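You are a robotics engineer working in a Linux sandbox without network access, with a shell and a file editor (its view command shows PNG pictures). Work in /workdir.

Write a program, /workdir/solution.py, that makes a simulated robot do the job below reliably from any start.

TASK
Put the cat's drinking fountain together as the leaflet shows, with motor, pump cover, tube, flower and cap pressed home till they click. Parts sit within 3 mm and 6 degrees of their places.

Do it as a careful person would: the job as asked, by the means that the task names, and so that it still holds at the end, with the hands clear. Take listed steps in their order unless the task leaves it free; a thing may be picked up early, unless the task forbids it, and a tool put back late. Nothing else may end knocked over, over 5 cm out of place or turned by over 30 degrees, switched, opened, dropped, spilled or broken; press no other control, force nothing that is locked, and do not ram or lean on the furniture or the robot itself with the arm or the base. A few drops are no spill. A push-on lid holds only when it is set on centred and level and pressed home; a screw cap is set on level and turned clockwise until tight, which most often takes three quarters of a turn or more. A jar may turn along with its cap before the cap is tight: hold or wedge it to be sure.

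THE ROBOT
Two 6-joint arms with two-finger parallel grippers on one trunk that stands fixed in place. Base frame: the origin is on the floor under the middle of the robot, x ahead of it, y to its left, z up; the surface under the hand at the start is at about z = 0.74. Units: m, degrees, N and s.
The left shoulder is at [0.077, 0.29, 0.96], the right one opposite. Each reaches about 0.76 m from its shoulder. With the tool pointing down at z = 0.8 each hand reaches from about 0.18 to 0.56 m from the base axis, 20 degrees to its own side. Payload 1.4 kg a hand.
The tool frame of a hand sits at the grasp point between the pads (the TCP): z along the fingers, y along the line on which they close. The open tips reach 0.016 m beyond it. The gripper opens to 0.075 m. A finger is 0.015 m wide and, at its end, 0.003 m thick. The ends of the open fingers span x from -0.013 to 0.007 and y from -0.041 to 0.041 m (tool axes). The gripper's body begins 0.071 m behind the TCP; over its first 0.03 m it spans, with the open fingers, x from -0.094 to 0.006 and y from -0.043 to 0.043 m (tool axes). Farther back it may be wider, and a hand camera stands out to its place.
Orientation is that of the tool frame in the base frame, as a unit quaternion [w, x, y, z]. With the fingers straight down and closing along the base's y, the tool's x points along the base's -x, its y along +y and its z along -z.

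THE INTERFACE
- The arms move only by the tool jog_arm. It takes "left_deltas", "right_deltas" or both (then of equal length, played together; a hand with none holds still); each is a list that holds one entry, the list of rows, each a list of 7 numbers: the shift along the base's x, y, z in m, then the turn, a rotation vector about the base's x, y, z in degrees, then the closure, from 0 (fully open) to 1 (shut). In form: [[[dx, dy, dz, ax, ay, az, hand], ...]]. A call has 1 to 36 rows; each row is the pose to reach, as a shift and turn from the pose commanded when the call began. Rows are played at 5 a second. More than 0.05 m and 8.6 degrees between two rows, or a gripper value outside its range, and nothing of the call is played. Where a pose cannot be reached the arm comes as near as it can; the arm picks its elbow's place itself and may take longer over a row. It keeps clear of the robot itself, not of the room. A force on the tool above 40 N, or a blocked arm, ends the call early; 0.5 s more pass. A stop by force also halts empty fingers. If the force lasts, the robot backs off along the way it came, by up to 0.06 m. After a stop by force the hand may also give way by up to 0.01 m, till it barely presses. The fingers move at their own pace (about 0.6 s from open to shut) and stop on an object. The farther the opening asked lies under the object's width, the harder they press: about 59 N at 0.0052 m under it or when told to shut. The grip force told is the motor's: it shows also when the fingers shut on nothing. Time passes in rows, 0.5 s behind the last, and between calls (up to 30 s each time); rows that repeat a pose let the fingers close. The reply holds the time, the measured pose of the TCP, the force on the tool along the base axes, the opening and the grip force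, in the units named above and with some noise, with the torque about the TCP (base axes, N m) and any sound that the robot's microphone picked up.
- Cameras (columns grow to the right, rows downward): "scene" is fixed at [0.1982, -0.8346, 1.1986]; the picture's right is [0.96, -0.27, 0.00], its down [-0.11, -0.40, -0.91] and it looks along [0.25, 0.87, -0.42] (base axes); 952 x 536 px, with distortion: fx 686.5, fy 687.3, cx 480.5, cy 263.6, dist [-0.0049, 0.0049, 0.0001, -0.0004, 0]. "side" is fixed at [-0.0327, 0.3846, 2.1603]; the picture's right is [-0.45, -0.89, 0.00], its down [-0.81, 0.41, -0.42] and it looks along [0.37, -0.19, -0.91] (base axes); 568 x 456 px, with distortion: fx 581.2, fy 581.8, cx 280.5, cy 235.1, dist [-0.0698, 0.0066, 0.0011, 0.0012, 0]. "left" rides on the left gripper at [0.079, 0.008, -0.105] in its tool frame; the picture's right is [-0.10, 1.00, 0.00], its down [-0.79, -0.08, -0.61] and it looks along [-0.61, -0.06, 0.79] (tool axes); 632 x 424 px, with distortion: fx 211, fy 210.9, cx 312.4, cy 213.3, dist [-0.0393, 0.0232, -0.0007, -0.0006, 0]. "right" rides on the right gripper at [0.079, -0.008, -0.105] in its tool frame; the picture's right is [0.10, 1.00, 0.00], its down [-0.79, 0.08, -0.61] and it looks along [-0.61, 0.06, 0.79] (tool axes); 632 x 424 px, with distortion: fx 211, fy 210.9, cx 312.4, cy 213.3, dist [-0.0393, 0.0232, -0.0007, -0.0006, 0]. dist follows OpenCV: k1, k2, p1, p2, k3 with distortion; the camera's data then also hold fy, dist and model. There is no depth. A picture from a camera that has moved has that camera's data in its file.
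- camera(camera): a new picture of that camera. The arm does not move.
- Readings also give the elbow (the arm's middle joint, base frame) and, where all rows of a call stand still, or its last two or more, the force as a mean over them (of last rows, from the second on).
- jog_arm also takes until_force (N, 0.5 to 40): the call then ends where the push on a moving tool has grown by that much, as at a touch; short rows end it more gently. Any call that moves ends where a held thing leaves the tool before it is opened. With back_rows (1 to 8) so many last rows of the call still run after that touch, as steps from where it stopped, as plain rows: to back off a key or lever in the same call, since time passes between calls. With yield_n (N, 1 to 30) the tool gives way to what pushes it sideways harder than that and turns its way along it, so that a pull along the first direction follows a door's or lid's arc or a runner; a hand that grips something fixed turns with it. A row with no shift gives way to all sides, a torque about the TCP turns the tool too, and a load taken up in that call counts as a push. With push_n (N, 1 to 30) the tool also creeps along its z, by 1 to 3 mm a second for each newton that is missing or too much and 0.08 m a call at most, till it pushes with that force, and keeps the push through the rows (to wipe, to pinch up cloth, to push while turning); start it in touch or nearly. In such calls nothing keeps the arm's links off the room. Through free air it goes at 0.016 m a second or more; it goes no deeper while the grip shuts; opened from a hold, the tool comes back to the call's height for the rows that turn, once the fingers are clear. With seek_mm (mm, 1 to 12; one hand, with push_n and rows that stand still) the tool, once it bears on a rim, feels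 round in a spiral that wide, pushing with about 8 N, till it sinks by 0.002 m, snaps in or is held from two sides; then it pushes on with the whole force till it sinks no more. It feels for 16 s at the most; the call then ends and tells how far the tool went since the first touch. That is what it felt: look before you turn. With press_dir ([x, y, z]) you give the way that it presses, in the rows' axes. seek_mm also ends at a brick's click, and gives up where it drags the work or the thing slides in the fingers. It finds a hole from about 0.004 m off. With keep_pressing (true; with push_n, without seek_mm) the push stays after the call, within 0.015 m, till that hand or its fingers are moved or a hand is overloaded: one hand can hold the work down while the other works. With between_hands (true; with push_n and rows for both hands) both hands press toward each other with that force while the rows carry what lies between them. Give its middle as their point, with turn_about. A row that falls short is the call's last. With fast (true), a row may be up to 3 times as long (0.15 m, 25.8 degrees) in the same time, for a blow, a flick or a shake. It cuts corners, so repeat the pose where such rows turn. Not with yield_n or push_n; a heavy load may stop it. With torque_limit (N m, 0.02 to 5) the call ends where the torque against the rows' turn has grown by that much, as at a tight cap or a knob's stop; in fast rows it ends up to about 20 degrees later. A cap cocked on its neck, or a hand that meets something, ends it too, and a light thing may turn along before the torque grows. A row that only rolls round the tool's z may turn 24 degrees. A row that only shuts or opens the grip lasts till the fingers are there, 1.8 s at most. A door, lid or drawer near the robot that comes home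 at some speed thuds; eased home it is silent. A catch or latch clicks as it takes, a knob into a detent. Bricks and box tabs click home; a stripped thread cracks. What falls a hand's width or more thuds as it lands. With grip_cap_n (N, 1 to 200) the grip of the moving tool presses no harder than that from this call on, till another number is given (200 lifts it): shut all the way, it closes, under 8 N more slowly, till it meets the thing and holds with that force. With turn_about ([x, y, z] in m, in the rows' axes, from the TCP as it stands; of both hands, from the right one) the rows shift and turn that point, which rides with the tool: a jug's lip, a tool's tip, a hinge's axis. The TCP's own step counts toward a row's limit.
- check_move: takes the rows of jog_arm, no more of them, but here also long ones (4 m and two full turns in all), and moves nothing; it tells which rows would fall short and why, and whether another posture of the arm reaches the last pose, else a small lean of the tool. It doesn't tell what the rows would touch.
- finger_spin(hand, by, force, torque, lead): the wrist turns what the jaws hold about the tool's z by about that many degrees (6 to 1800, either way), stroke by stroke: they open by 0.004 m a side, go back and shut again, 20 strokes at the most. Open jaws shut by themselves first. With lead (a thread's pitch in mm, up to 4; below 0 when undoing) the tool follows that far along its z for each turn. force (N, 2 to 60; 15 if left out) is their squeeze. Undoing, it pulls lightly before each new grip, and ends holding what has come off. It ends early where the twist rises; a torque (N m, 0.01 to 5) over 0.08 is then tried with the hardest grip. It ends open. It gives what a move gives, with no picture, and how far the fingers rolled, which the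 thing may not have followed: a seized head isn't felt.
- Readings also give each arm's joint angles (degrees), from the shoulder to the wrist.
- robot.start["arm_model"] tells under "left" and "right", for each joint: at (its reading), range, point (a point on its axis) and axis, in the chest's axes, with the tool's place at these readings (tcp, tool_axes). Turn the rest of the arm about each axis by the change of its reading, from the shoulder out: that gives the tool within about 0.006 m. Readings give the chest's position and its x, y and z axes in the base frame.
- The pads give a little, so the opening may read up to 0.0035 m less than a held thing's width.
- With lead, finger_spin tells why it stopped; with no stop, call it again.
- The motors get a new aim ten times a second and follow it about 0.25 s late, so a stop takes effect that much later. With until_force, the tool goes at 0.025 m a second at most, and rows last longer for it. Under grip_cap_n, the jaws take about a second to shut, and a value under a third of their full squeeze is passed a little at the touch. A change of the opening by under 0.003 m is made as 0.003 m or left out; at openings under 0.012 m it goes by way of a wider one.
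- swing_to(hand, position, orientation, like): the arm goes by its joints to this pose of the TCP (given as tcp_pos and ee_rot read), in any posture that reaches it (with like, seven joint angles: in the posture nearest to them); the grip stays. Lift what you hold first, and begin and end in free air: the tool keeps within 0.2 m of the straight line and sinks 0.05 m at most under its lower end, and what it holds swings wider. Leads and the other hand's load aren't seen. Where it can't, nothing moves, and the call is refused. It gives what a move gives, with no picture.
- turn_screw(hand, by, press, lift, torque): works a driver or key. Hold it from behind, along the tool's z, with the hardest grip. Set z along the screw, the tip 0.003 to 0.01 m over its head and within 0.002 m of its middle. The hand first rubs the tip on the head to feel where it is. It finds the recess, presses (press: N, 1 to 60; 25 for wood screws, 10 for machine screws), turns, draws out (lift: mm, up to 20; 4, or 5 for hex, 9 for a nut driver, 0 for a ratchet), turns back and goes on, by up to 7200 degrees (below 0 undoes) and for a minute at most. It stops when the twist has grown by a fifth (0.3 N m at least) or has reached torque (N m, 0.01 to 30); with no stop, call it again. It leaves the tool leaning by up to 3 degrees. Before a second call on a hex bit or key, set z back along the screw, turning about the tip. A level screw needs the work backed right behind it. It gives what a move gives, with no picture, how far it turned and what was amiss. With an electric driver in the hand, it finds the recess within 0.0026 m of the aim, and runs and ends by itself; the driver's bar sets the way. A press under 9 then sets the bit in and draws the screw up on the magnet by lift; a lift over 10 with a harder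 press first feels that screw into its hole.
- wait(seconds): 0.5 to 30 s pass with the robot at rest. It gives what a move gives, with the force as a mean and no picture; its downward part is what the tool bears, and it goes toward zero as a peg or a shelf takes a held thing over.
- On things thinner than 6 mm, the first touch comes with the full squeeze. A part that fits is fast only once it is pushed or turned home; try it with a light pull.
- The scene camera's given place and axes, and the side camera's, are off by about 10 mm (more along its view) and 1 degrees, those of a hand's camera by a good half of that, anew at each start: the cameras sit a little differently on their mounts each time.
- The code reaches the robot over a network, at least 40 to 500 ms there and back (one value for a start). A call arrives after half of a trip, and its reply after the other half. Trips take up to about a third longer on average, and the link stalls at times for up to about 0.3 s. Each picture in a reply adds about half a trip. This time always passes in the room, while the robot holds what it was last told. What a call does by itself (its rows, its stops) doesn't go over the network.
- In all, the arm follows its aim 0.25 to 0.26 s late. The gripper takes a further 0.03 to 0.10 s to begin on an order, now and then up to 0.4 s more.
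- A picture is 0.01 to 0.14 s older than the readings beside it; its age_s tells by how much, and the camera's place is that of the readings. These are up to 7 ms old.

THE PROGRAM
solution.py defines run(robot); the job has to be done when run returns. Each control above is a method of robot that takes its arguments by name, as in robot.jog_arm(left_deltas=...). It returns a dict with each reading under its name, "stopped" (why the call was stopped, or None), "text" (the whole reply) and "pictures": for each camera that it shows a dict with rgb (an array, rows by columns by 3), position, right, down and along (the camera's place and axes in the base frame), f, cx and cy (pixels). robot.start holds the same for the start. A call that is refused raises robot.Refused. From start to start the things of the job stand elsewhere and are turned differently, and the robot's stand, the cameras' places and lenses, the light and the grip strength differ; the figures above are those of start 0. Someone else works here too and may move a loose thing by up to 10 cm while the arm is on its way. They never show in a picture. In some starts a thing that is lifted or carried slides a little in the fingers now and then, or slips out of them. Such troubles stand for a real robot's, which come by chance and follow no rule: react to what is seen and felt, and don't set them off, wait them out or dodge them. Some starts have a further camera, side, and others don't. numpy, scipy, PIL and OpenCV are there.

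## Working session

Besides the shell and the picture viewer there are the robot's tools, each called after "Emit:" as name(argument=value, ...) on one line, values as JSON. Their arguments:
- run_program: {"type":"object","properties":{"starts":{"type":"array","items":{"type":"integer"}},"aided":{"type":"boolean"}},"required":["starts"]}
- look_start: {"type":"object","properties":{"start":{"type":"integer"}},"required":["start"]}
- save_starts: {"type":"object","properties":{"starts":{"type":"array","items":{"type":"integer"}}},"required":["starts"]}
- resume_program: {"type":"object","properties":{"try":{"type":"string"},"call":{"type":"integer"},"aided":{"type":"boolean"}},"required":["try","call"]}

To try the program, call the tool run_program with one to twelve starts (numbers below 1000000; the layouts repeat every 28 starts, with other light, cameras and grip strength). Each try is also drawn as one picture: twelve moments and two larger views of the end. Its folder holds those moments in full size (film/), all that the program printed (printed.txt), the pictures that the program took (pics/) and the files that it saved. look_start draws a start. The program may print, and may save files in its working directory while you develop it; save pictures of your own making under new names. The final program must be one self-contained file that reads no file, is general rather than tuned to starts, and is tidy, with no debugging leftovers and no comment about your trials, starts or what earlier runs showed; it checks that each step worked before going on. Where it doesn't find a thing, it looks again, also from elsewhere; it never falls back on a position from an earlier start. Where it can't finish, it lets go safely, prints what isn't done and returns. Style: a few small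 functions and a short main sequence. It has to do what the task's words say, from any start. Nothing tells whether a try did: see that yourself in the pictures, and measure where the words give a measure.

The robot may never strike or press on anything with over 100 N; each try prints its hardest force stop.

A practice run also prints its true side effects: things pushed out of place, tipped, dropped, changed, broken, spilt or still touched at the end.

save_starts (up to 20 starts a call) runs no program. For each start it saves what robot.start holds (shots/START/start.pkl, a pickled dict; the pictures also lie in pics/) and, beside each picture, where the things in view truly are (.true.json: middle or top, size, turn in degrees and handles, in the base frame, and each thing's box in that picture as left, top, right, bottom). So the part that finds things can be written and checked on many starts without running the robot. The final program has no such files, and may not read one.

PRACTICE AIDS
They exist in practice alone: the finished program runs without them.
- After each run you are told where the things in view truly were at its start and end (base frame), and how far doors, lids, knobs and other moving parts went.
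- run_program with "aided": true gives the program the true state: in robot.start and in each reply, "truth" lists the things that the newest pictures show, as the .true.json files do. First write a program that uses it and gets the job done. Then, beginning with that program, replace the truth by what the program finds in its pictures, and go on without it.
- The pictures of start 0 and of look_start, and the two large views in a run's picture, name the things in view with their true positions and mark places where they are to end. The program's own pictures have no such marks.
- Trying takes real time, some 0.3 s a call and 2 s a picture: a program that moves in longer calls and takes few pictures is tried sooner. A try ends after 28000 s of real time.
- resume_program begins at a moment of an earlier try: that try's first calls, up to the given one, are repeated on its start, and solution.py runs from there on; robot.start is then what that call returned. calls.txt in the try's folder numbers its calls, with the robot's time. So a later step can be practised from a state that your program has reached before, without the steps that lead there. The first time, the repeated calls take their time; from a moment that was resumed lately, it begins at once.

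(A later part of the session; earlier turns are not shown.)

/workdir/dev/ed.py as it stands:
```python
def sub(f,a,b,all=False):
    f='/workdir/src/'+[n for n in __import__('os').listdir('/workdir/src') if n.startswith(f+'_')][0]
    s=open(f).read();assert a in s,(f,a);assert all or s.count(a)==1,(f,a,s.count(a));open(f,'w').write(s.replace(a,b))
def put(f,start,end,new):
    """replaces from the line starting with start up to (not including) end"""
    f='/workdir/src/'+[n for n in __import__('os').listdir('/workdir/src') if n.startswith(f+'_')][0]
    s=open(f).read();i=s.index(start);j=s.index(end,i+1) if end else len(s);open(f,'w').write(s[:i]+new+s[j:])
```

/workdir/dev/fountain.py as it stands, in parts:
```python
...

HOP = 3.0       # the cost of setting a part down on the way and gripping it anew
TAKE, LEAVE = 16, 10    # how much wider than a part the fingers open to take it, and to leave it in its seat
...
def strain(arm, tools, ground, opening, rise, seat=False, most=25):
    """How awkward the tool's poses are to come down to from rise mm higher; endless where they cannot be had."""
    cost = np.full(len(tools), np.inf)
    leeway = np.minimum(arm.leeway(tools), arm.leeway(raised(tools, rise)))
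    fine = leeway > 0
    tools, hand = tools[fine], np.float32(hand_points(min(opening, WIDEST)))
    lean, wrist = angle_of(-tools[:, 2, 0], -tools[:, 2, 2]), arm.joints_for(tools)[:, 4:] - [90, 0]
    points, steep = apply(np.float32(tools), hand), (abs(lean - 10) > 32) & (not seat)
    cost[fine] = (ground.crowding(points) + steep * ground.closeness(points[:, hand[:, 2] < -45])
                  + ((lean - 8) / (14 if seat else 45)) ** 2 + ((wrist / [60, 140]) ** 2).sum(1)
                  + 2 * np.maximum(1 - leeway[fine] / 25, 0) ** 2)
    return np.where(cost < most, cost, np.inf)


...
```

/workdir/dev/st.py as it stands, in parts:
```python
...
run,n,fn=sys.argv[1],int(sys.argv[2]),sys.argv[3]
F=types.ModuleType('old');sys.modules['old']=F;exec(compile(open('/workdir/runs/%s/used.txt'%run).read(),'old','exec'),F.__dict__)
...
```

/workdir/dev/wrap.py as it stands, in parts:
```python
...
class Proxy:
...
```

Emit:
run_program(starts=[143,144,146,147,149,154,155,157,158,160,162,165], aided=true)

```text
start 143: the program ran to its end; ended at 2108 s after 1283 calls; force stops 0; side effects: none; picture: runs/041_start143/film.png
truly, at the start (base frame, m): fountain basin middle [0.587, 0.04, 0.775], turned -84.0 degrees; pump rotor middle [0.464, 0.454, 0.754], turned 142.0 degrees; pump sleeve middle [0.596, 0.231, 0.756], turned 24.0 degrees; level float middle [0.53, 0.161, 0.749], turned 53.0 degrees; mineral cartridge middle [0.479, -0.114, 0.761], turned -117.0 degrees; filter holder middle [0.597, 0.417, 0.753], turned -104.0 degrees; carbon filter middle [0.44, 0.004, 0.748], turned -31.0 degrees; carbon filter middle [0.78, -0.214, 0.748], turned -7.0 degrees; carbon filter middle [0.567, -0.092, 0.748], turned -102.0 degrees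; carbon filter middle [0.45, 0.159, 0.748], turned 106.0 degrees; drinking dish middle [0.611, -0.22, 0.757], turned -87.0 degrees; pump motor middle [0.474, 0.23, 0.755], turned 68.0 degrees; pump cover middle [0.423, 0.375, 0.757], turned -58.0 degrees; riser tube middle [0.67, 0.224, 0.752], turned -59.0 degrees; flower spout middle [0.449, -0.305, 0.753], turned 172.0 degrees; bubbler cap middle [0.51, -0.393, 0.748], turned 48.0 degrees
truly, at the end (base frame, m): fountain basin middle [0.47, 0.048, 0.775], turned -82.0 degrees; pump rotor middle [0.47, 0.048, 0.775], turned 128.0 degrees; pump sleeve middle [0.47, 0.047, 0.771], turned -26.0 degrees; level float middle [0.464, 0.097, 0.757], turned -152.0 degrees; mineral cartridge middle [0.478, -0.001, 0.769], turned -48.0 degrees; filter holder middle [0.47, 0.047, 0.813], turned -172.0 degrees; carbon filter middle [0.437, 0.003, 0.811], turned 7.0 degrees; carbon filter middle [0.503, 0.091, 0.811], turned -104.0 degrees; carbon filter middle [0.513, 0.016, 0.811], turned -79.0 degrees; carbon filter middle [0.427, 0.079, 0.811], turned 23.0 degrees; drinking dish middle [0.471, 0.047, 0.831], turned -82.0 degrees; pump motor middle [0.47, 0.048, 0.763], turned 49.0 degrees; pump cover middle [0.47, 0.048, 0.789], turned -135.0 degrees; riser tube middle [0.47, 0.048, 0.832], turned -100.0 degrees; flower spout middle [0.47, 0.048, 0.871], turned -150.0 degrees; bubbler cap middle [0.47, 0.048, 0.884], turned 116.0 degrees
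Trying again: the left arm was stopped
The fountain is put together.
calls 1283 real 1857 cpu 155

start 144: the program ran to its end; ended at 1373 s after 859 calls; force stops 0; side effects: none; picture: runs/041_start144/film.png
truly, at the start (base frame, m): fountain basin middle [0.589, -0.003, 0.775], turned 105.0 degrees; pump rotor middle [0.654, 0.157, 0.754], turned 105.0 degrees; pump sleeve middle [0.461, 0.365, 0.756], turned -21.0 degrees; level float middle [0.486, 0.212, 0.749], turned -45.0 degrees; mineral cartridge middle [0.536, -0.153, 0.761], turned 76.0 degrees; filter holder middle [0.677, 0.347, 0.753], turned -30.0 degrees; carbon filter middle [0.546, -0.36, 0.748], turned -90.0 degrees; carbon filter middle [0.54, -0.24, 0.748], turned -11.0 degrees; carbon filter middle [0.594, 0.155, 0.748], turned 102.0 degrees; carbon filter middle [0.465, -0.151, 0.748], turned 71.0 degrees; drinking dish middle [0.688, -0.346, 0.757], turned 89.0 degrees; pump motor middle [0.504, 0.15, 0.755], turned -97.0 degrees; pump cover middle [0.5, 0.278, 0.757], turned -3.0 degrees; riser tube middle [0.425, 0.292, 0.752], turned 174.0 degrees; flower spout middle [0.456, -0.235, 0.753], turned -118.0 degrees; bubbler cap middle [0.474, -0.367, 0.748], turned -135.0 degrees
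truly, at the end (base frame, m): fountain basin middle [0.484, -0.016, 0.775], turned 101.0 degrees; pump rotor middle [0.485, -0.016, 0.775], turned 86.0 degrees; pump sleeve middle [0.485, -0.016, 0.771], turned -99.0 degrees; level float middle [0.493, -0.065, 0.757], turned -4.0 degrees; mineral cartridge middle [0.476, 0.033, 0.769], turned 59.0 degrees; filter holder middle [0.485, -0.016, 0.813], turned -79.0 degrees; carbon filter middle [0.529, -0.046, 0.811], turned -19.0 degrees; carbon filter middle [0.455, -0.062, 0.811], turned 44.0 degrees; carbon filter middle [0.441, 0.014, 0.811], turned 83.0 degrees; carbon filter middle [0.515, 0.029, 0.811], turned 37.0 degrees; drinking dish middle [0.485, -0.016, 0.83], turned -169.0 degrees; pump motor middle [0.484, -0.016, 0.763], turned -117.0 degrees; pump cover middle [0.484, -0.016, 0.789], turned -68.0 degrees; riser tube middle [0.484, -0.016, 0.832], turned -125.0 degrees; flower spout middle [0.484, -0.016, 0.871], turned -101.0 degrees; bubbler cap middle [0.484, -0.016, 0.884], turned -64.0 degrees
The fountain is put together.
calls 859 real 1276 cpu 83

start 146: the program ran to its end; ended at 1352 s after 885 calls; force stops 0; side effects: none; picture: runs/041_start146/film.png
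truly, at the start (base frame, m): fountain basin middle [0.512, -0.069, 0.775], turned -94.0 degrees; pump rotor middle [0.449, 0.189, 0.754], turned 19.0 degrees; pump sleeve middle [0.363, -0.041, 0.756], turned -48.0 degrees; level float middle [0.382, 0.052, 0.749], turned 54.0 degrees; mineral cartridge middle [0.403, -0.235, 0.761], turned 96.0 degrees; filter holder middle [0.574, 0.274, 0.753], turned 95.0 degrees; carbon filter middle [0.474, -0.216, 0.748], turned 24.0 degrees; carbon filter middle [0.51, -0.299, 0.748], turned -134.0 degrees; carbon filter middle [0.593, -0.242, 0.748], turned 161.0 degrees; carbon filter middle [0.623, 0.072, 0.748], turned -25.0 degrees; drinking dish middle [0.689, -0.407, 0.757], turned -8.0 degrees; pump motor middle [0.387, 0.187, 0.755], turned -155.0 degrees; pump cover middle [0.467, 0.087, 0.757], turned 163.0 degrees; riser tube middle [0.522, 0.12, 0.752], turned 91.0 degrees; flower spout middle [0.426, -0.353, 0.753], turned -63.0 degrees; bubbler cap middle [0.34, -0.253, 0.748], turned -3.0 degrees
truly, at the end (base frame, m): fountain basin middle [0.422, -0.074, 0.775], turned -96.0 degrees; pump rotor middle [0.422, -0.073, 0.775], turned -21.0 degrees; pump sleeve middle [0.421, -0.074, 0.771], turned -39.0 degrees; level float middle [0.427, -0.023, 0.757], turned 42.0 degrees; mineral cartridge middle [0.417, -0.123, 0.769], turned 162.0 degrees; filter holder middle [0.422, -0.075, 0.813], turned 84.0 degrees; carbon filter middle [0.455, -0.116, 0.81], turned -147.0 degrees; carbon filter middle [0.38, -0.109, 0.811], turned -94.0 degrees; carbon filter middle [0.388, -0.034, 0.811], turned 110.0 degrees; carbon filter middle [0.464, -0.042, 0.811], turned -61.0 degrees; drinking dish middle [0.421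, -0.074, 0.831], turned -6.0 degrees; pump motor middle [0.422, -0.074, 0.763], turned 169.0 degrees; pump cover middle [0.422, -0.074, 0.789], turned 127.0 degrees; riser tube middle [0.422, -0.074, 0.832], turned -127.0 degrees; flower spout middle [0.422, -0.074, 0.871], turned -28.0 degrees; bubbler cap middle [0.422, -0.074, 0.884], turned 37.0 degrees
The fountain is put together.
calls 885 real 1334 cpu 88

start 147: the program ran to its end; ended at 1505 s after 810 calls; force stops 0; side effects: none; picture: runs/041_start147/film.png
truly, at the start (base frame, m): fountain basin middle [0.539, 0.021, 0.775], turned -86.0 degrees; pump rotor middle [0.381, 0.366, 0.754], turned -100.0 degrees; pump sleeve middle [0.395, 0.299, 0.756], turned 122.0 degrees; level float middle [0.399, 0.193, 0.749], turned -80.0 degrees; mineral cartridge middle [0.525, -0.152, 0.761], turned -118.0 degrees; filter holder middle [0.599, 0.382, 0.753], turned 175.0 degrees; carbon filter middle [0.38, 0.035, 0.748], turned -123.0 degrees; carbon filter middle [0.392, -0.416, 0.748], turned -78.0 degrees; carbon filter middle [0.387, -0.111, 0.748], turned -76.0 degrees; carbon filter middle [0.597, 0.237, 0.748], turned -169.0 degrees; drinking dish middle [0.537, -0.403, 0.757], turned -159.0 degrees; pump motor middle [0.426, 0.141, 0.755], turned -91.0 degrees; pump cover middle [0.462, 0.431, 0.757], turned 33.0 degrees; riser tube middle [0.484, 0.171, 0.752], turned -82.0 degrees; flower spout middle [0.364, -0.252, 0.753], turned -137.0 degrees; bubbler cap middle [0.498, -0.205, 0.748], turned 61.0 degrees
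truly, at the end (base frame, m): fountain basin middle [0.471, 0.012, 0.775], turned -91.0 degrees; pump rotor middle [0.471, 0.013, 0.775], turned -151.0 degrees; pump sleeve middle [0.47, 0.012, 0.771], turned 76.0 degrees; level float middle [0.472, 0.061, 0.757], turned -156.0 degrees; mineral cartridge middle [0.471, -0.038, 0.769], turned -39.0 degrees; filter holder middle [0.472, 0.011, 0.813], turned 90.0 degrees; carbon filter middle [0.509, -0.027, 0.811], turned -123.0 degrees; carbon filter middle [0.51, 0.049, 0.811], turned -34.0 degrees; carbon filter middle [0.434, -0.027, 0.811], turned -92.0 degrees; carbon filter middle [0.434, 0.049, 0.811], turned 146.0 degrees; drinking dish middle [0.472, 0.011, 0.83], turned -90.0 degrees; pump motor middle [0.471, 0.012, 0.763], turned -17.0 degrees; pump cover middle [0.471, 0.012, 0.789], turned 2.0 degrees; riser tube middle [0.471, 0.012, 0.832], turned 41.0 degrees; flower spout middle [0.471, 0.012, 0.871], turned -98.0 degrees; bubbler cap middle [0.471, 0.012, 0.884], turned 90.0 degrees
The fountain is put together.
calls 810 real 1387 cpu 78

start 149: the program ran to its end; ended at 1631 s after 1101 calls; force stops 0; side effects: none; picture: runs/041_start149/film.png
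truly, at the start (base frame, m): fountain basin middle [0.553, 0.016, 0.775], turned -94.0 degrees; pump rotor middle [0.401, 0.221, 0.754], turned -15.0 degrees; pump sleeve middle [0.404, 0.345, 0.756], turned 90.0 degrees; level float middle [0.558, -0.299, 0.749], turned -119.0 degrees; mineral cartridge middle [0.484, -0.273, 0.761], turned -107.0 degrees; filter holder middle [0.545, 0.29, 0.753], turned -90.0 degrees; carbon filter middle [0.604, -0.211, 0.748], turned -173.0 degrees; carbon filter middle [0.546, -0.133, 0.748], turned -43.0 degrees; carbon filter middle [0.406, 0.01, 0.748], turned -145.0 degrees; carbon filter middle [0.571, 0.16, 0.748], turned -108.0 degrees; drinking dish middle [0.702, -0.363, 0.757], turned 177.0 degrees; pump motor middle [0.389, 0.125, 0.755], turned 88.0 degrees; pump cover middle [0.399, 0.453, 0.757], turned 19.0 degrees; riser tube middle [0.557, 0.425, 0.752], turned -1.0 degrees; flower spout middle [0.453, -0.373, 0.753], turned -178.0 degrees; bubbler cap middle [0.462, -0.132, 0.748], turned 115.0 degrees
truly, at the end (base frame, m): fountain basin middle [0.483, 0.0, 0.775], turned -91.0 degrees; level float middle [0.484, 0.05, 0.757], turned -120.0 degrees; mineral cartridge middle [0.483, -0.05, 0.769], turned -18.0 degrees; filter holder middle [0.483, -0.001, 0.813], turned -90.0 degrees; carbon filter middle [0.445, -0.04, 0.811], turned -144.0 degrees; carbon filter middle [0.446, 0.037, 0.811], turned -89.0 degrees; carbon filter middle [0.521, -0.039, 0.811], turned -174.0 degrees; carbon filter middle [0.521, 0.037, 0.811], turned -138.0 degrees; drinking dish middle [0.484, -0.001, 0.83], turned -91.0 degrees; pump motor middle [0.483, 0.0, 0.763], turned 117.0 degrees; pump cover middle [0.483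, 0.0, 0.789], turned -11.0 degrees; riser tube middle [0.483, 0.0, 0.832], turned 69.0 degrees; flower spout middle [0.483, 0.0, 0.871], turned -143.0 degrees; bubbler cap middle [0.483, 0.0, 0.884], turned 142.0 degrees
The fountain is put together.
calls 1101 real 1707 cpu 100

start 154: the program ran to its end; ended at 1639 s after 1030 calls; force stops 0; side effects: none; picture: runs/041_start154/film.png
truly, at the start (base frame, m): fountain basin middle [0.538, 0.097, 0.775], turned -93.0 degrees; pump rotor middle [0.432, 0.342, 0.754], turned 39.0 degrees; pump sleeve middle [0.438, 0.254, 0.756], turned -137.0 degrees; level float middle [0.394, 0.168, 0.749], turned -122.0 degrees; mineral cartridge middle [0.454, -0.343, 0.761], turned -61.0 degrees; filter holder middle [0.587, 0.479, 0.753], turned -85.0 degrees; carbon filter middle [0.386, -0.088, 0.748], turned -4.0 degrees; carbon filter middle [0.546, -0.051, 0.748], turned 94.0 degrees; carbon filter middle [0.61, -0.037, 0.748], turned -2.0 degrees; carbon filter middle [0.603, 0.243, 0.748], turned -86.0 degrees; drinking dish middle [0.546, -0.182, 0.757], turned -87.0 degrees; pump motor middle [0.383, 0.012, 0.755], turned -80.0 degrees; pump cover middle [0.369, 0.345, 0.757], turned -177.0 degrees; riser tube middle [0.441, 0.488, 0.752], turned 23.0 degrees; flower spout middle [0.407, -0.192, 0.753], turned 25.0 degrees; bubbler cap middle [0.478, -0.051, 0.748], turned 86.0 degrees
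truly, at the end (base frame, m): fountain basin middle [0.425, 0.099, 0.775], turned -90.0 degrees; pump rotor middle [0.425, 0.1, 0.775], turned -1.0 degrees; pump sleeve middle [0.425, 0.1, 0.771], turned 133.0 degrees; level float middle [0.425, 0.148, 0.757], turned 146.0 degrees; mineral cartridge middle [0.426, 0.05, 0.769], turned 30.0 degrees; filter holder middle [0.425, 0.098, 0.813], turned -90.0 degrees; carbon filter middle [0.388, 0.06, 0.811], turned 14.0 degrees; carbon filter middle [0.462, 0.06, 0.811], turned 109.0 degrees; carbon filter middle [0.463, 0.137, 0.811], turned 103.0 degrees; carbon filter middle [0.387, 0.137, 0.811], turned -130.0 degrees; drinking dish middle [0.426, 0.099, 0.83], turned -90.0 degrees; pump motor middle [0.425, 0.099, 0.763], turned -81.0 degrees; pump cover middle [0.425, 0.099, 0.789], turned 107.0 degrees; riser tube middle [0.425, 0.099, 0.832], turned 15.0 degrees; flower spout middle [0.425, 0.099, 0.871], turned 83.0 degrees; bubbler cap middle [0.425, 0.099, 0.884], turned 43.0 degrees
Trying again: the left arm was stopped
Trying again: the right hand met something
The fountain is put together.
calls 1030 real 1569 cpu 102

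start 155: the program did not end by itself; ended at 436 s after 243 calls; force stops 0; side effects: none; picture: runs/041_start155/film.png
truly, at the start (base frame, m): fountain basin middle [0.551, -0.039, 0.775], turned -85.0 degrees; pump rotor middle [0.628, 0.102, 0.754], turned -3.0 degrees; pump sleeve middle [0.415, 0.334, 0.756], turned 98.0 degrees; level float middle [0.386, -0.26, 0.749], turned 144.0 degrees; mineral cartridge middle [0.446, -0.417, 0.761], turned 128.0 degrees; filter holder middle [0.558, 0.251, 0.753], turned -97.0 degrees; carbon filter middle [0.414, 0.006, 0.748], turned 64.0 degrees; carbon filter middle [0.557, -0.188, 0.748], turned 143.0 degrees; carbon filter middle [0.63, -0.196, 0.748], turned -86.0 degrees; carbon filter middle [0.477, -0.2, 0.748], turned 9.0 degrees; drinking dish middle [0.599, -0.393, 0.757], turned 165.0 degrees; pump motor middle [0.445, 0.118, 0.755], turned 22.0 degrees; pump cover middle [0.555, 0.103, 0.757], turned 25.0 degrees; riser tube middle [0.362, 0.082, 0.752], turned -161.0 degrees; flower spout middle [0.374, -0.177, 0.753], turned -56.0 degrees; bubbler cap middle [0.381, -0.343, 0.748], turned -147.0 degrees
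truly, at the end (base frame, m): fountain basin middle [0.466, -0.026, 0.775], turned -88.0 degrees; pump rotor middle [0.466, -0.026, 0.775], turned -29.0 degrees; pump sleeve middle [0.467, -0.026, 0.771], turned 55.0 degrees; level float middle [0.386, -0.26, 0.749], turned 144.0 degrees; mineral cartridge middle [0.446, -0.417, 0.761], turned 128.0 degrees; filter holder middle [0.558, 0.251, 0.753], turned -97.0 degrees; carbon filter middle [0.486, -0.526, 0.748], turned 33.0 degrees; carbon filter middle [0.557, -0.188, 0.748], turned 143.0 degrees; carbon filter middle [0.63, -0.196, 0.748], turned -86.0 degrees; carbon filter middle [0.477, -0.2, 0.748], turned 9.0 degrees; drinking dish middle [0.599, -0.393, 0.757], turned 165.0 degrees; pump motor middle [0.466, -0.026, 0.763], turned 8.0 degrees; pump cover middle [0.466, -0.026, 0.789], turned -49.0 degrees; riser tube middle [0.362, 0.082, 0.752], turned -161.0 degrees; flower spout middle [0.374, -0.177, 0.753], turned -56.0 degrees; bubbler cap middle [0.381, -0.343, 0.748], turned -147.0 degrees

start 157: the program ran to its end; ended at 1604 s after 872 calls; force stops 0; side effects: none; picture: runs/041_start157/film.png
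truly, at the start (base frame, m): fountain basin middle [0.485, -0.021, 0.775], turned -103.0 degrees; pump rotor middle [0.335, 0.355, 0.754], turned 19.0 degrees; pump sleeve middle [0.368, 0.445, 0.756], turned 7.0 degrees; level float middle [0.38, -0.238, 0.749], turned -53.0 degrees; mineral cartridge middle [0.327, -0.184, 0.761], turned -19.0 degrees; filter holder middle [0.582, 0.345, 0.753], turned -68.0 degrees; carbon filter middle [0.322, -0.055, 0.748], turned -71.0 degrees; carbon filter middle [0.49, -0.193, 0.748], turned -172.0 degrees; carbon filter middle [0.552, -0.238, 0.748], turned 171.0 degrees; carbon filter middle [0.433, 0.192, 0.748], turned -155.0 degrees; drinking dish middle [0.567, -0.362, 0.757], turned -4.0 degrees; pump motor middle [0.347, 0.051, 0.755], turned -104.0 degrees; pump cover middle [0.338, 0.238, 0.757], turned 46.0 degrees; riser tube middle [0.337, 0.138, 0.752], turned 107.0 degrees; flower spout middle [0.365, -0.346, 0.753], turned 123.0 degrees; bubbler cap middle [0.344, -0.129, 0.748], turned -147.0 degrees
truly, at the end (base frame, m): fountain basin middle [0.46, 0.0, 0.775], turned -101.0 degrees; pump rotor middle [0.461, 0.001, 0.775], turned -27.0 degrees; pump sleeve middle [0.46, 0.001, 0.771], turned -63.0 degrees; level float middle [0.469, 0.049, 0.757], turned -80.0 degrees; mineral cartridge middle [0.451, -0.048, 0.769], turned 44.0 degrees; filter holder middle [0.46, -0.001, 0.813], turned -101.0 degrees; carbon filter middle [0.506, 0.029, 0.811], turned -83.0 degrees; carbon filter middle [0.49, -0.045, 0.811], turned -155.0 degrees; carbon filter middle [0.416, -0.031, 0.811], turned 146.0 degrees; carbon filter middle [0.431, 0.044, 0.811], turned 163.0 degrees; drinking dish middle [0.461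, 0.0, 0.831], turned 79.0 degrees; pump motor middle [0.46, 0.0, 0.763], turned -100.0 degrees; pump cover middle [0.46, 0.0, 0.789], turned 5.0 degrees; riser tube middle [0.46, 0.0, 0.832], turned -135.0 degrees; flower spout middle [0.46, 0.0, 0.871], turned 178.0 degrees; bubbler cap middle [0.46, 0.0, 0.884], turned -125.0 degrees
Trying again: the cap lies badly in the fingers
The fountain is put together.
calls 872 real 1444 cpu 82

start 158: the program ran to its end; ended at 1315 s after 842 calls; force stops 0; side effects: none; picture: runs/041_start158/film.png
truly, at the start (base frame, m): fountain basin middle [0.527, -0.088, 0.775], turned -91.0 degrees; pump rotor middle [0.376, 0.074, 0.754], turned 111.0 degrees; pump sleeve middle [0.446, 0.054, 0.756], turned -117.0 degrees; level float middle [0.395, -0.239, 0.749], turned 9.0 degrees; mineral cartridge middle [0.452, -0.255, 0.761], turned -177.0 degrees; filter holder middle [0.547, 0.258, 0.753], turned -81.0 degrees; carbon filter middle [0.438, -0.546, 0.748], turned 163.0 degrees; carbon filter middle [0.385, -0.041, 0.748], turned 100.0 degrees; carbon filter middle [0.56, -0.303, 0.748], turned -74.0 degrees; carbon filter middle [0.573, -0.23, 0.748], turned -156.0 degrees; drinking dish middle [0.635, -0.455, 0.757], turned -158.0 degrees; pump motor middle [0.371, -0.147, 0.755], turned -35.0 degrees; pump cover middle [0.4, 0.333, 0.757], turned -148.0 degrees; riser tube middle [0.365, 0.178, 0.752], turned 99.0 degrees; flower spout middle [0.373, -0.367, 0.753], turned 82.0 degrees; bubbler cap middle [0.408, -0.445, 0.748], turned 143.0 degrees
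truly, at the end (base frame, m): fountain basin middle [0.426, -0.073, 0.775], turned -95.0 degrees; pump rotor middle [0.426, -0.073, 0.775], turned 101.0 degrees; pump sleeve middle [0.427, -0.073, 0.771], turned -120.0 degrees; level float middle [0.431, -0.024, 0.757], turned -12.0 degrees; mineral cartridge middle [0.423, -0.122, 0.769], turned -109.0 degrees; filter holder middle [0.427, -0.073, 0.813], turned -95.0 degrees; carbon filter middle [0.469, -0.039, 0.811], turned -128.0 degrees; carbon filter middle [0.463, -0.114, 0.811], turned 169.0 degrees; carbon filter middle [0.392, -0.032, 0.811], turned -125.0 degrees; carbon filter middle [0.386, -0.107, 0.811], turned -130.0 degrees; drinking dish middle [0.428, -0.073, 0.83], turned -95.0 degrees; pump motor middle [0.426, -0.073, 0.763], turned -115.0 degrees; pump cover middle [0.426, -0.073, 0.789], turned 146.0 degrees; riser tube middle [0.426, -0.073, 0.832], turned 42.0 degrees; flower spout middle [0.426, -0.073, 0.871], turned 137.0 degrees; bubbler cap middle [0.426, -0.073, 0.884], turned -133.0 degrees
Trying again: the left hand met something
Trying again: the pump cover is not where it was
The fountain is put together.
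calls 842 real 1228 cpu 92

start 160: the program ran to its end; ended at 1609 s after 985 calls; force stops 1, the hardest at 40 N; side effects: none; picture: runs/041_start160/film.png
truly, at the start (base frame, m): fountain basin middle [0.587, 0.066, 0.775], turned -89.0 degrees; pump rotor middle [0.444, 0.065, 0.754], turned -159.0 degrees; pump sleeve middle [0.499, 0.256, 0.756], turned -78.0 degrees; level float middle [0.418, 0.21, 0.749], turned 157.0 degrees; mineral cartridge middle [0.407, -0.006, 0.761], turned 160.0 degrees; filter holder middle [0.648, 0.501, 0.753], turned 153.0 degrees; carbon filter middle [0.445, 0.134, 0.748], turned -113.0 degrees; carbon filter middle [0.536, -0.105, 0.748], turned -122.0 degrees; carbon filter middle [0.463, -0.059, 0.748], turned -83.0 degrees; carbon filter middle [0.413, 0.294, 0.748], turned 0.0 degrees; drinking dish middle [0.668, -0.259, 0.757], turned -19.0 degrees; pump motor middle [0.424, 0.381, 0.755], turned 115.0 degrees; pump cover middle [0.471, 0.46, 0.757], turned 121.0 degrees; riser tube middle [0.481, 0.592, 0.752], turned 111.0 degrees; flower spout middle [0.439, -0.209, 0.753], turned 137.0 degrees; bubbler cap middle [0.521, -0.218, 0.748], turned 10.0 degrees
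truly, at the end (base frame, m): fountain basin middle [0.471, 0.039, 0.775], turned -83.0 degrees; pump rotor middle [0.471, 0.039, 0.775], turned -158.0 degrees; pump sleeve middle [0.471, 0.038, 0.771], turned -133.0 degrees; level float middle [0.465, 0.089, 0.757], turned 88.0 degrees; mineral cartridge middle [0.478, -0.01, 0.769], turned -139.0 degrees; filter holder middle [0.471, 0.039, 0.813], turned 97.0 degrees; carbon filter middle [0.505, 0.08, 0.811], turned -137.0 degrees; carbon filter middle [0.43, 0.073, 0.811], turned -86.0 degrees; carbon filter middle [0.438, -0.003, 0.811], turned -92.0 degrees; carbon filter middle [0.513, 0.004, 0.811], turned -53.0 degrees; drinking dish middle [0.471, 0.04, 0.83], turned 7.0 degrees; pump motor middle [0.471, 0.039, 0.763], turned 77.0 degrees; riser tube middle [0.471, 0.039, 0.832], turned -103.0 degrees; flower spout middle [0.471, 0.039, 0.871], turned 149.0 degrees; bubbler cap middle [0.471, 0.039, 0.884], turned 30.0 degrees
Trying again: something has been moved
Trying again: the left arm was stopped
The fountain is put together.
calls 985 real 1508 cpu 96

start 162: the program ran to its end; ended at 1457 s after 948 calls; force stops 0; side effects: none; picture: runs/041_start162/film.png
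truly, at the start (base frame, m): fountain basin middle [0.527, 0.023, 0.775], turned -94.0 degrees; pump rotor middle [0.628, 0.146, 0.754], turned -92.0 degrees; pump sleeve middle [0.495, 0.201, 0.756], turned -62.0 degrees; level float middle [0.376, 0.003, 0.749], turned 84.0 degrees; mineral cartridge middle [0.589, -0.1, 0.761], turned -177.0 degrees; filter holder middle [0.479, 0.493, 0.753], turned 88.0 degrees; carbon filter middle [0.38, -0.106, 0.748], turned -84.0 degrees; carbon filter middle [0.517, -0.397, 0.748], turned -43.0 degrees; carbon filter middle [0.703, -0.235, 0.748], turned -140.0 degrees; carbon filter middle [0.591, 0.214, 0.748], turned -80.0 degrees; drinking dish middle [0.545, -0.24, 0.757], turned -90.0 degrees; pump motor middle [0.449, -0.111, 0.755], turned -34.0 degrees; pump cover middle [0.427, 0.33, 0.757], turned 40.0 degrees; riser tube middle [0.404, 0.176, 0.752], turned 76.0 degrees; flower spout middle [0.411, -0.219, 0.753], turned -30.0 degrees; bubbler cap middle [0.428, -0.303, 0.748], turned 171.0 degrees
truly, at the end (base frame, m): fountain basin middle [0.449, 0.029, 0.775], turned -89.0 degrees; pump rotor middle [0.449, 0.03, 0.775], turned -104.0 degrees; pump sleeve middle [0.448, 0.029, 0.771], turned -102.0 degrees; level float middle [0.449, 0.079, 0.757], turned 41.0 degrees; mineral cartridge middle [0.451, -0.02, 0.769], turned -102.0 degrees; filter holder middle [0.449, 0.028, 0.813], turned 1.0 degrees; carbon filter middle [0.486, 0.068, 0.811], turned 22.0 degrees; carbon filter middle [0.488, -0.008, 0.811], turned 18.0 degrees; carbon filter middle [0.412, -0.011, 0.81], turned -123.0 degrees; carbon filter middle [0.411, 0.065, 0.811], turned -124.0 degrees; drinking dish middle [0.449,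 0.029, 0.831], turned -89.0 degrees; pump motor middle [0.449, 0.029, 0.763], turned -16.0 degrees; riser tube middle [0.449, 0.029, 0.832], turned 77.0 degrees; flower spout middle [0.449, 0.029, 0.871], turned -21.0 degrees; bubbler cap middle [0.449, 0.029, 0.884], turned -143.0 degrees
The fountain is put together.
calls 948 real 1396 cpu 93

start 165: the program ran to its end; ended at 1647 s after 980 calls; force stops 0; side effects: none; picture: runs/041_start165/film.png
truly, at the start (base frame, m): fountain basin middle [0.558, -0.045, 0.775], turned -86.0 degrees; pump rotor middle [0.396, 0.385, 0.754], turned -48.0 degrees; pump sleeve middle [0.503, 0.092, 0.756], turned -91.0 degrees; level float middle [0.422, -0.179, 0.749], turned 135.0 degrees; mineral cartridge middle [0.398, -0.124, 0.761], turned 150.0 degrees; filter holder middle [0.59, 0.316, 0.753], turned 115.0 degrees; carbon filter middle [0.338, 0.014, 0.748], turned -116.0 degrees; carbon filter middle [0.56, -0.229, 0.748], turned -128.0 degrees; carbon filter middle [0.539, 0.164, 0.748], turned 1.0 degrees; carbon filter middle [0.585, 0.099, 0.748], turned 93.0 degrees; drinking dish middle [0.579, -0.449, 0.757], turned 86.0 degrees; pump motor middle [0.415, 0.071, 0.755], turned 58.0 degrees; pump cover middle [0.373, 0.234, 0.757], turned 96.0 degrees; riser tube middle [0.402, 0.152, 0.752], turned -6.0 degrees; flower spout middle [0.434, -0.338, 0.753], turned 79.0 degrees; bubbler cap middle [0.466, -0.249, 0.748], turned -18.0 degrees
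truly, at the end (base frame, m): fountain basin middle [0.434, -0.05, 0.775], turned -89.0 degrees; pump rotor middle [0.434, -0.051, 0.775], turned -103.0 degrees; pump sleeve middle [0.434, -0.05, 0.771], turned -89.0 degrees; level float middle [0.433, -0.001, 0.757], turned 106.0 degrees; mineral cartridge middle [0.436, -0.1, 0.769], turned -147.0 degrees; filter holder middle [0.434, -0.051, 0.813], turned 91.0 degrees; carbon filter middle [0.472, -0.012, 0.811], turned -114.0 degrees; carbon filter middle [0.398, -0.089, 0.81], turned -100.0 degrees; carbon filter middle [0.396, -0.014, 0.811], turned -28.0 degrees; carbon filter middle [0.474, -0.088, 0.811], turned 79.0 degrees; drinking dish middle [0.435, -0.051, 0.83], turned -179.0 degrees; pump motor middle [0.434, -0.05, 0.763], turned 43.0 degrees; pump cover middle [0.434, -0.05, 0.789], turned 67.0 degrees; riser tube middle [0.434, -0.05, 0.832], turned 130.0 degrees; flower spout middle [0.434, -0.05, 0.871], turned 144.0 degrees; bubbler cap middle [0.434, -0.05, 0.884], turned 27.0 degrees
Trying again: something has been moved
Trying again: the right hand met something
Trying again: the basin is not where it was
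The fountain is put together.
calls 980 real 1482 cpu 94
```

```bash
cd /workdir/runs/041_start155; ls -la . | head -20; cat printed.txt | tail -20; tail -12 trace.txt | cut -c1-220; tail -4 calls.txt; dmesg 2>/dev/null | tail -8; free -m
```

```text
total 59648
drwxr-xr-x   4 agent agent     4096 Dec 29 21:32 .
drwxr-xr-x 162 agent agent     4096 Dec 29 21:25 ..
-rw-r--r--   1 agent agent     4650 Jan  1  1970 calls.txt
drwxr-xr-x   2 agent agent     4096 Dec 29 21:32 film
-rw-r--r--   1 agent agent  1327278 Jan  1  1970 film.png
-rw-r--r--   1 agent agent 59577466 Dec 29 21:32 log.pkl
drwxr-xr-x   2 agent agent     4096 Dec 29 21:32 pics
-rw-r--r--   1 agent agent        0 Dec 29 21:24 printed.txt
-rw-r--r--   1 agent agent       90 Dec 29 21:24 solution.py
-rw-r--r--   1 agent agent    27654 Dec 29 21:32 trace.txt
-rw-r--r--   1 agent agent   100539 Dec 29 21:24 used.txt
#237    jog l sink [464.  -22.6 787.3] lag [-1.5 -2.4  0.9] F 0.8 w 54.6 relerr [-1.2 -1.3  1.2] foot 14.5/15 tilt 0.2/0
#238    jog l sink [463.4 -22.9 786.7] lag [-0.9 -2.2 -0.9] F 7.2 w 54.6 relerr [-0.6 -1.   0.9] foot 13.8/15 tilt 0.2/0
#239    jog l unload [463.9 -24.  788.3] lag [-1.3 -1.   1.4] F 0.0 w 54.6 relerr [-0.1  0.1  0.2] foot 15.5/16 tilt 0.1/0
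#240   look l corr [-0.1  0.2  0.4 -0.1 -0.5 -0. ] held 0.72 relerr [-0.2  0.4 -0.1] foot 15.7/16 tilt 0.2/0 basi 320/73
#240 RELEASE left 66
#241    jog l set_fingers [462.5 -22.7 786.7] lag [ 0.  -2.1  3.4] F -0.3 w 65.8 relerr [ 1.2 -0.8  0.9] foot 13.8/15 tilt 0.1/0
#242    jog l release [464.3 -24.  813.9] lag [-1.8 -0.8  3.2] F -1.0 w 65.8 
#242 CHECK_SEAT  left
#243   look l corr [-0.4 -0.3  0.   0.3 -0.   0. ]   basi 513/74
#243  seated sleeve off [ 1.  -0.  -0.1] ([0.755, 0.787], 0, 55.0) -88.0 check 145/0.75 0.3 [-0.1  0.3  0.9 -0.2 -0.4  0. ] due 0
#243 SEARCH 
#243 NEXT_MOVE  tube[360.8  83.1 751.9] None
240 431.3 s camera
241 433.7 s jog_arm
242 435.6 s jog_arm
243 435.8 s camera
               total        used        free      shared  buff/cache   available
Mem:            3984         408        3486          13         363        3576
Swap:              0           0           0
```

```bash
cd /workdir/dev; cat st.py ld.py; cat > mem.py <<'E'
# mem.py RUN : replays a run and prints the peak memory of the heavy steps
from lab import *
import wrap,tracemalloc,resource,time
def watch(name):
    fn=getattr(F,name)
    def g(*a,**k):
        if tracemalloc.is_tracing():return fn(*a,**k)
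        tracemalloc.start();t=time.process_time()
        try:return fn(*a,**k)
        finally:
            p=tracemalloc.get_traced_memory()[1]/1e6;tracemalloc.stop()
            if p>float(sys.argv[2]):print(P.n,name,[x.kind.name for x in a if isinstance(x,Thing)],'peak %.0f MB, %.1f s, maxrss %.0f'%(p,time.process_time()-t,resource.getrusage(0).ru_maxrss/1e3),flush=True)
    setattr(F,name,g)
for n in('next_move','survey','basin_shift','spun_to_suit','search','examine','wall_grasp','pressing_grasp','dragging_way'):watch(n)
P=wrap.Proxy(None,'/workdir/runs/%s/log.pkl'%sys.argv[1],None,None)
try:F.run(P)
except wrap.End as e:print(e)
print('maxrss',resource.getrusage(0).ru_maxrss/1e3)
E
timeout 500 env PYTHONPATH=.:$PYTHONPATH python mem.py 041_start155 20; cat ../src/g_clear.py
```

```text
# replays a run with the code it used, and pickles the plain state at the first call of a function after call n
import sys,os,types,numpy as np,wrap,io,contextlib,pickle
run,n,fn=sys.argv[1],int(sys.argv[2]),sys.argv[3]
F=types.ModuleType('old');sys.modules['old']=F;exec(compile(open('/workdir/runs/%s/used.txt'%run).read(),'old','exec'),F.__dict__)
P=wrap.Proxy(None,'/workdir/runs/%s/log.pkl'%run,None,None);f=getattr(F,fn)
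def g(w,*a,**k):
    if P.n>=n:
        S=dict(table=w.table,room=w.room,err=[a.error for a in w.arms],start={k:v for k,v in P.start.items() if k!='pictures'},
          **{k:[(t.kind.name,t.pose) for t in getattr(w,k)] for k in('fountain','loose')})
        pickle.dump(S,open(f'/tmp/st_{run}_{n}.pkl','wb'));raise wrap.End('saved at %d'%P.n)
    return f(w,*a,**k)
setattr(F,fn,g)
try:
    with contextlib.redirect_stdout(io.StringIO()):F.run(P)
except BaseException as e:print(repr(e))
from lab import *
def load(name):
    S=pickle.load(open(f'/tmp/st_{name}.pkl','rb'));w=Workplace(types.SimpleNamespace(start=S['start']));K={k.name:k for k in [BASIN]+STEPS}
    w.table,w.room=S['table'],S['room']
    for a,e in zip(w.arms,S['err']):a.error=e
    for k in('fountain','loose'):setattr(w,k,[Thing(K[n],p) for n,p in S[k]])
    return w
26 survey [] peak 162 MB, 38.6 s, maxrss 282
26 next_move ['filter'] peak 264 MB, 1.5 s, maxrss 473
243 next_move ['tube'] peak 794 MB, 3.7 s, maxrss 959
replay ends at 244: None
maxrss 958.516


# ---------------------------------------------------------------- keeping clear

FINE = CELL / 2
BENCH = 172, 430, 892      # how far forward, sideways and up the robot keeps its hands off its own stand
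FINGER_BACK = np.r_[FINGER_INNER, [(-60, 2, -34), (-80, 2, -46), (-96, 2, -54)]]


def along_line(corners, spacing):
    corners = np.array(corners, float)
    return np.concatenate([np.linspace(a, b, int(norm(b - a) / spacing) + 1, endpoint=False)
                           for a, b in zip(corners, corners[1:])] + [corners[-1:]])


@cache
def hand_points(opening):
    """Points all over the gripper, its camera and the camera's line of sight (tool axes)."""
    flank = [(6, 13, -25), (-43, 6, -25), (6, 22, -48), (-96, 6, -54)]
    finger = np.concatenate([along_line(line, 9) for line in (FINGER_OUTER, FINGER_BACK, FINGER_BACK + [0, 4, 0],
                                                              flank, [(6, 0, 10), (6, 0, -66)])])
    palm = lattice(np.linspace(-94, 6, 9), np.linspace(-48, 48, 6), [-66])
    wrist = np.r_[lattice([-78, -10], [-30, 30], [-110, -160, -200, -240]),
                  lattice([-140, -110], [-35, 0, 35], [-135, -195])]
    camera = unit(lattice([-1, 0, 1], [-1, 0, 1], [0, 1])) * [22, 30, 22] + [88, 0, -120]
    lines = [along_line([(-10, 0, -113), (70, 0, -113)], 12), along_line([(16, 0, -35), (79, 0, -105)], 9)]
    return np.concatenate(both_fingers(finger, opening) + [palm, wrist, camera] + lines)


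@cache
def skin_points(kind, spacing):
    """Points all over a part's outside."""
    pieces = []
    for solid in kind.solids:
        across, up = (np.linspace(low, high, int((high - low) / spacing) + 2)
                      for low, high in ((-solid.outer, solid.outer), (solid.low, solid.high)))
        points = lattice(across, across, up)
        out = spread(solid._replace(x=0, y=0), points)
        points[:, :2] *= (np.clip(out, solid.inner, solid.outer) / (out + 1e-9))[:, None]
        skin = (out > solid.outer - spacing) | (out >= solid.inner - spacing) & np.isin(points[:, 2], up[[0, -1]])
        pieces.append(points[skin] + [solid.x, solid.y, 0])
    return np.concatenate(pieces)


def cells_of(points):
    index = np.floor((points[..., :2] - GRID[0, 0, :2]) / FINE + 1).astype(int)
    return np.clip(index[..., 0], 0, 2 * len(GRID) - 1), np.clip(index[..., 1], 0, 2 * len(GRID[0]) - 1)


def disc(radius):
    return cv2.getStructuringElement(cv2.MORPH_ELLIPSE, (2 * round(radius / FINE) + 1,) * 2)


def height_map(things):
    heights = np.zeros((2 * len(GRID), 2 * len(GRID[0])), np.float32)
    for thing in things:
        points = apply(thing.pose, skin_points(thing.kind, 1.4))
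        np.maximum.at(heights, cells_of(points), np.float32(points[:, 2] - TABLE))
    return heights


def table_map(views, things):
    """Where the table is: the bare wood that the views show, and the things that stand on it."""
    wood = np.max([bare_wood(view, shades(view)) for view in views], 0)
    wood = np.kron(cv2.blur(wood, (3, 3)), np.ones((2, 2))) > .6
    table = cv2.morphologyEx(np.uint8(wood | (cv2.dilate(height_map(things), disc(8)) > 0)), cv2.MORPH_CLOSE, disc(22))
    patches, _ = ndimage.label(ndimage.binary_fill_holes(cv2.morphologyEx(table, cv2.MORPH_OPEN, disc(14))))
    return patches == np.bincount(patches[patches > 0], minlength=2).argmax()


def room_map(table):
    """The heights of what may stand round the table: all behind and beside it is taken for a wall."""
    before = np.cumsum(table[::-1], 0)[::-1] > 0
    return np.float32(np.clip(8 * (FINE * ndimage.distance_transform_edt(~before) - 6), 0, 600))


def over_bench(points, margin):
    """How far points have to rise to be clear of the robot's stand."""
    near = (points[..., 0] < BENCH[0] + margin) & (abs(points[..., 1]) < BENCH[1] + margin)
    return near * (BENCH[2] + margin - points[..., 2])


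class Ground:
    """The heights over the table of what a hand has to keep clear of."""

    def __init__(self, things, room):
        heights, self.room, self.near_room = height_map(things), room, cv2.dilate(room, disc(30))
        self.grown = cache(lambda margin: cv2.dilate(heights, disc(margin)))

    def crowding(self, points):
        """A cost for each set of points: the higher, the nearer they come to something."""
        cells, above = cells_of(points), points[..., 2] - TABLE
        limits = ((self.grown(2), 1, 25), (self.grown(6), 2, 1), (self.grown(12), 3, .3), (self.room, -9, 2))
        cost = sum(weight * np.sqrt((heights[cells] + spare > above).sum(-1)) for heights, spare, weight in limits)
        return np.where(over_bench(points, 0).max(-1) > 0, np.inf, cost)

    def closeness(self, points):
        """A cost for each set of points that comes within a finger's width of something."""
        return 7 * np.sqrt((self.grown(16)[cells_of(points)] + TABLE > points[..., 2]).sum(-1))

    def intrusion(self, points):
        """How deep each set of points comes into what may stand round the table, or near it."""
        return (self.near_room[cells_of(points)] + TABLE - points[..., 2]).max(-1).clip(0)

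    def lift(self, points):
        """How far each set of points has to rise to pass well over everything."""
        needed = np.maximum(self.grown(24)[cells_of(points)] + 20, 55)
        return np.maximum(needed + TABLE - points[..., 2], over_bench(points, 5)).max(-1).clip(0)
```

```bash
cd /workdir/dev; cat > /tmp/e3.py <<'E'
from ed import *
sub('i','''    cost = np.full(len(tools), np.inf)
    leeway''','''    if len(tools) > BATCH:
        return np.concatenate([strain(arm, tools[first:first + BATCH], ground, opening, rise, seat, most)
                               for first in range(0, len(tools), BATCH)])
    cost = np.full(len(tools), np.inf)
    leeway''')
sub('i','''HOP = 3.0 ''','''BATCH = 1000    # so many poses are rated at a time, to spare memory
HOP = 3.0 ''')
E
PYTHONPATH=.:$PYTHONPATH python /tmp/e3.py; python -c "import lab"; python lint.py | tail -1; timeout 500 env PYTHONPATH=.:$PYTHONPATH python mem.py 041_start155 10 & timeout 560 env PYTHONPATH=.:$PYTHONPATH python mem.py 041_start143 25; wait
```

```text
2104 lines; [0, 0, 0, 0]
26 survey [] peak 162 MB, 41.0 s, maxrss 276
26 survey [] peak 162 MB, 41.4 s, maxrss 276
26 basin_shift [] peak 19 MB, 5.8 s, maxrss 276
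26 next_move ['filter'] peak 44 MB, 1.3 s, maxrss 276
52 wall_grasp [] peak 10 MB, 0.1 s, maxrss 276
67 next_move ['motor'] peak 11 MB, 0.1 s, maxrss 276
120 next_move ['rotor'] peak 10 MB, 0.1 s, maxrss 276
167 next_move ['pump cover'] peak 10 MB, 0.1 s, maxrss 276
209 next_move ['sleeve'] peak 11 MB, 0.1 s, maxrss 276
243 next_move ['tube'] peak 101 MB, 3.1 s, maxrss 276
replay ends at 244: None
maxrss 276.272
26 next_move ['filter'] peak 37 MB, 1.1 s, maxrss 276
77 search [] peak 97 MB, 1.7 s, maxrss 276
84 examine ['cap'] peak 101 MB, 3.4 s, maxrss 276
165 examine ['filter'] peak 34 MB, 3.6 s, maxrss 276
Trying again: the left arm was stopped
190 examine ['pump cover'] peak 35 MB, 6.3 s, maxrss 276
283 next_move ['tube'] peak 96 MB, 2.6 s, maxrss 276
283 next_move ['float'] peak 39 MB, 1.1 s, maxrss 276
307 next_move ['filter'] peak 33 MB, 0.9 s, maxrss 276
331 next_move ['tube'] peak 93 MB, 2.6 s, maxrss 276
354 next_move ['tube'] peak 93 MB, 2.4 s, maxrss 276
354 next_move ['tube'] peak 93 MB, 2.5 s, maxrss 276
372 next_move ['tube'] peak 93 MB, 2.4 s, maxrss 276
372 next_move ['tube'] peak 93 MB, 2.4 s, maxrss 276
390 next_move ['tube'] peak 93 MB, 2.4 s, maxrss 276
390 next_move ['tube'] peak 93 MB, 2.4 s, maxrss 276
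415 next_move ['tube'] peak 93 MB, 2.4 s, maxrss 276
415 next_move ['tube'] peak 93 MB, 2.4 s, maxrss 276
436 next_move ['tube'] peak 93 MB, 2.9 s, maxrss 276
459 next_move ['tube'] peak 92 MB, 2.6 s, maxrss 276
780 next_move ['filter'] peak 52 MB, 1.6 s, maxrss 276
780 next_move ['dish'] peak 53 MB, 1.7 s, maxrss 276
805 next_move ['filter'] peak 52 MB, 1.5 s, maxrss 276
841 next_move ['filter'] peak 52 MB, 1.6 s, maxrss 276
The fountain is put together.
maxrss 276.28
```

```bash
cd /workdir/runs; for r in 143 149 154 157 158 160 165; do echo == $r; grep "TROUBLE\|LOSE\|ASTRAY\|examined\|LET_GO\|stopped in\|DRAG\|FETCH" 041_start$r/trace.txt | cut -c1-230; done
```

```text
== 143
#54 LOSE cap [ 510.  -393.8  747.7] true off [-0.   0.8  0.3]
#77 LOSE cap [ 503.5 -401.1  747.8] true off [6.5 8.1 0.2]
#84  examined cap 0 true 0 [4.9 7.9 0.2]
#134 LOSE filter [ 556.1 -108.6  748.3] true off [10.9 16.6 -0.3]
#158 LOSE filter [562.2 -93.9 748.4] true off [ 4.8  1.9 -0.4]
#165  examined filter 0 true 0 [ 5.6  2.4 -0.4]
#177    jog l travel [415.4 208.6 824. ] lag [0. 0. 0.] F -0.7 w 0.0 relerr [ 16.2  39.9 -57.5] foot 57.6/0 tilt 0.6/0 stopped in row 13 (left hand): the held thing left the tool; the commanded pose is now the measured one
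#177 TROUBLE Trouble the left arm was stopped
#177 LET_GO  left
#178 LOSE pump cover [418.2 207.3 814.5] true off [ 22.8  37.7 -57.5]
#183 LOSE pump cover [435.7 244.9 757. ] true off [5.3 0.1 0. ]
#190  examined pump cover 0 true 0 [4.5 1.4 0. ]
#283 FETCH  tube[670.  224.  751.7]
#331 DRAG  left tube[672.5 225.6 751.7] [-1.   0.1  0. ]
#354 FETCH  tube[658.1 222.4 751.6]
#354 DRAG  left tube[658.1 222.4 751.6] [-1.   0.1  0. ]
#372 FETCH  tube[658.1 223.6 751.6]
#372 DRAG  left tube[658.1 223.6 751.6] [-1.   0.1  0. ]
#390 FETCH  tube[652.1 221.  751.6]
#390 DRAG  left tube[652.1 221.  751.6] [-1.   0.1  0. ]
#415 FETCH  tube[625.9 208.2 751.6]
#415 DRAG  left tube[625.9 208.2 751.6] [-1.   0.2  0. ]
#780 FETCH  filter[ 774.1 -215.8  748.3]
#805 DRAG  right filter[ 775.  -219.2  748.3] [-1.  -0.1  0. ]
== 149
#1046  ASTRAY cap off [ 0.8 -1.   0.3] ([0.877, 0.893], 0, 142.0) -91.0 check 40/0.89 2.4 [-1.8  1.5  0.6  1.7 -1.4 -0. ] due 0
#1046  ASTRAY cap off [ 0.8 -1.   0.3] ([0.877, 0.893], 0, 142.0) -91.0 check 40/0.90 2.4 [-1.8  1.6  0.7  2.1 -1.8 -0. ] due 0
== 154
#129 LOSE rotor [428.3 342.4 754.5] true off [ 3.7 -0.4 -0.5]
#152 LOSE rotor [429.  343.5 754.5] true off [ 3.  -1.5 -0.5]
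#159  examined rotor 0 true 0 [ 3.2  0.5 -0.5]
#523    jog l travel [583.1 480.1 826.8] lag [0. 0. 0.] F 0.2 w 0.0 relerr [ -6.2  -3.8 -59.4] foot 58.9/0 tilt 1.0/0 stopped in row 4 (left hand): the held thing left the tool; the commanded pose is now the measured one
#523 TROUBLE Trouble the left arm was stopped
#523 LET_GO  left
#524 LOSE filter holder [586.5 480.7 813.1] true off [ -1.5  -1.7 -60.1]
#845 TROUBLE Blocked the right hand met something
== 157
#218 LOSE basin [459.5  10.2 774.6] true off [  0.5 -10.2   0.4]
#804 TROUBLE Trouble the cap lies badly in the fingers
#804 LET_GO  left
#814 LOSE cap [512.  172.  747.8] true off [1.  1.  0.2]
#819 LOSE cap [510.8 172.6 747.8] true off [2.2 1.4 0.2]
#826  examined cap 0 true 0 [2.7 0.9 0.2]
== 158
#68 TROUBLE Blocked the left hand met something
#203 LOSE pump cover [396.8 336.3 757. ] true off [26.2 57.7 -0. ]
#203 TROUBLE Trouble the pump cover is not where it was
#206 LOSE pump cover [419.6 396.4 757. ] true off [ 3.4 -2.4  0. ]
#213  examined pump cover 0 true 0 [ 2.7 -0.3  0. ]
== 160
#51 TROUBLE Moved something has been moved
#887    jog l press [468.6  41.2 892.1] lag [0. 0. 0.] F 1.2 w 18.5  heard: snap stopped in row 3 (left hand): the force on the tool passed its limit at 40 N (the readings are from after the stop); the commanded pose is now the me
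#887 TROUBLE Trouble the left arm was stopped
== 165
#94 TROUBLE Moved something has been moved
#811 TROUBLE Blocked the right hand met something
#825 LOSE basin [442.2 -49.  774.8] true off [-8.2 -1.   0.2]
#825 TROUBLE Trouble the basin is not where it was
#825 LET_GO  right
#837 LOSE flower [ 484.  -304.   753.4] true off [6.  3.  0.6]
#844 LOSE flower [ 487.  -300.1  753.4] true off [ 3.  -0.9 -0.4]
#851  examined flower 0 true 0 [ 2.6  0.3 -0.4]
```

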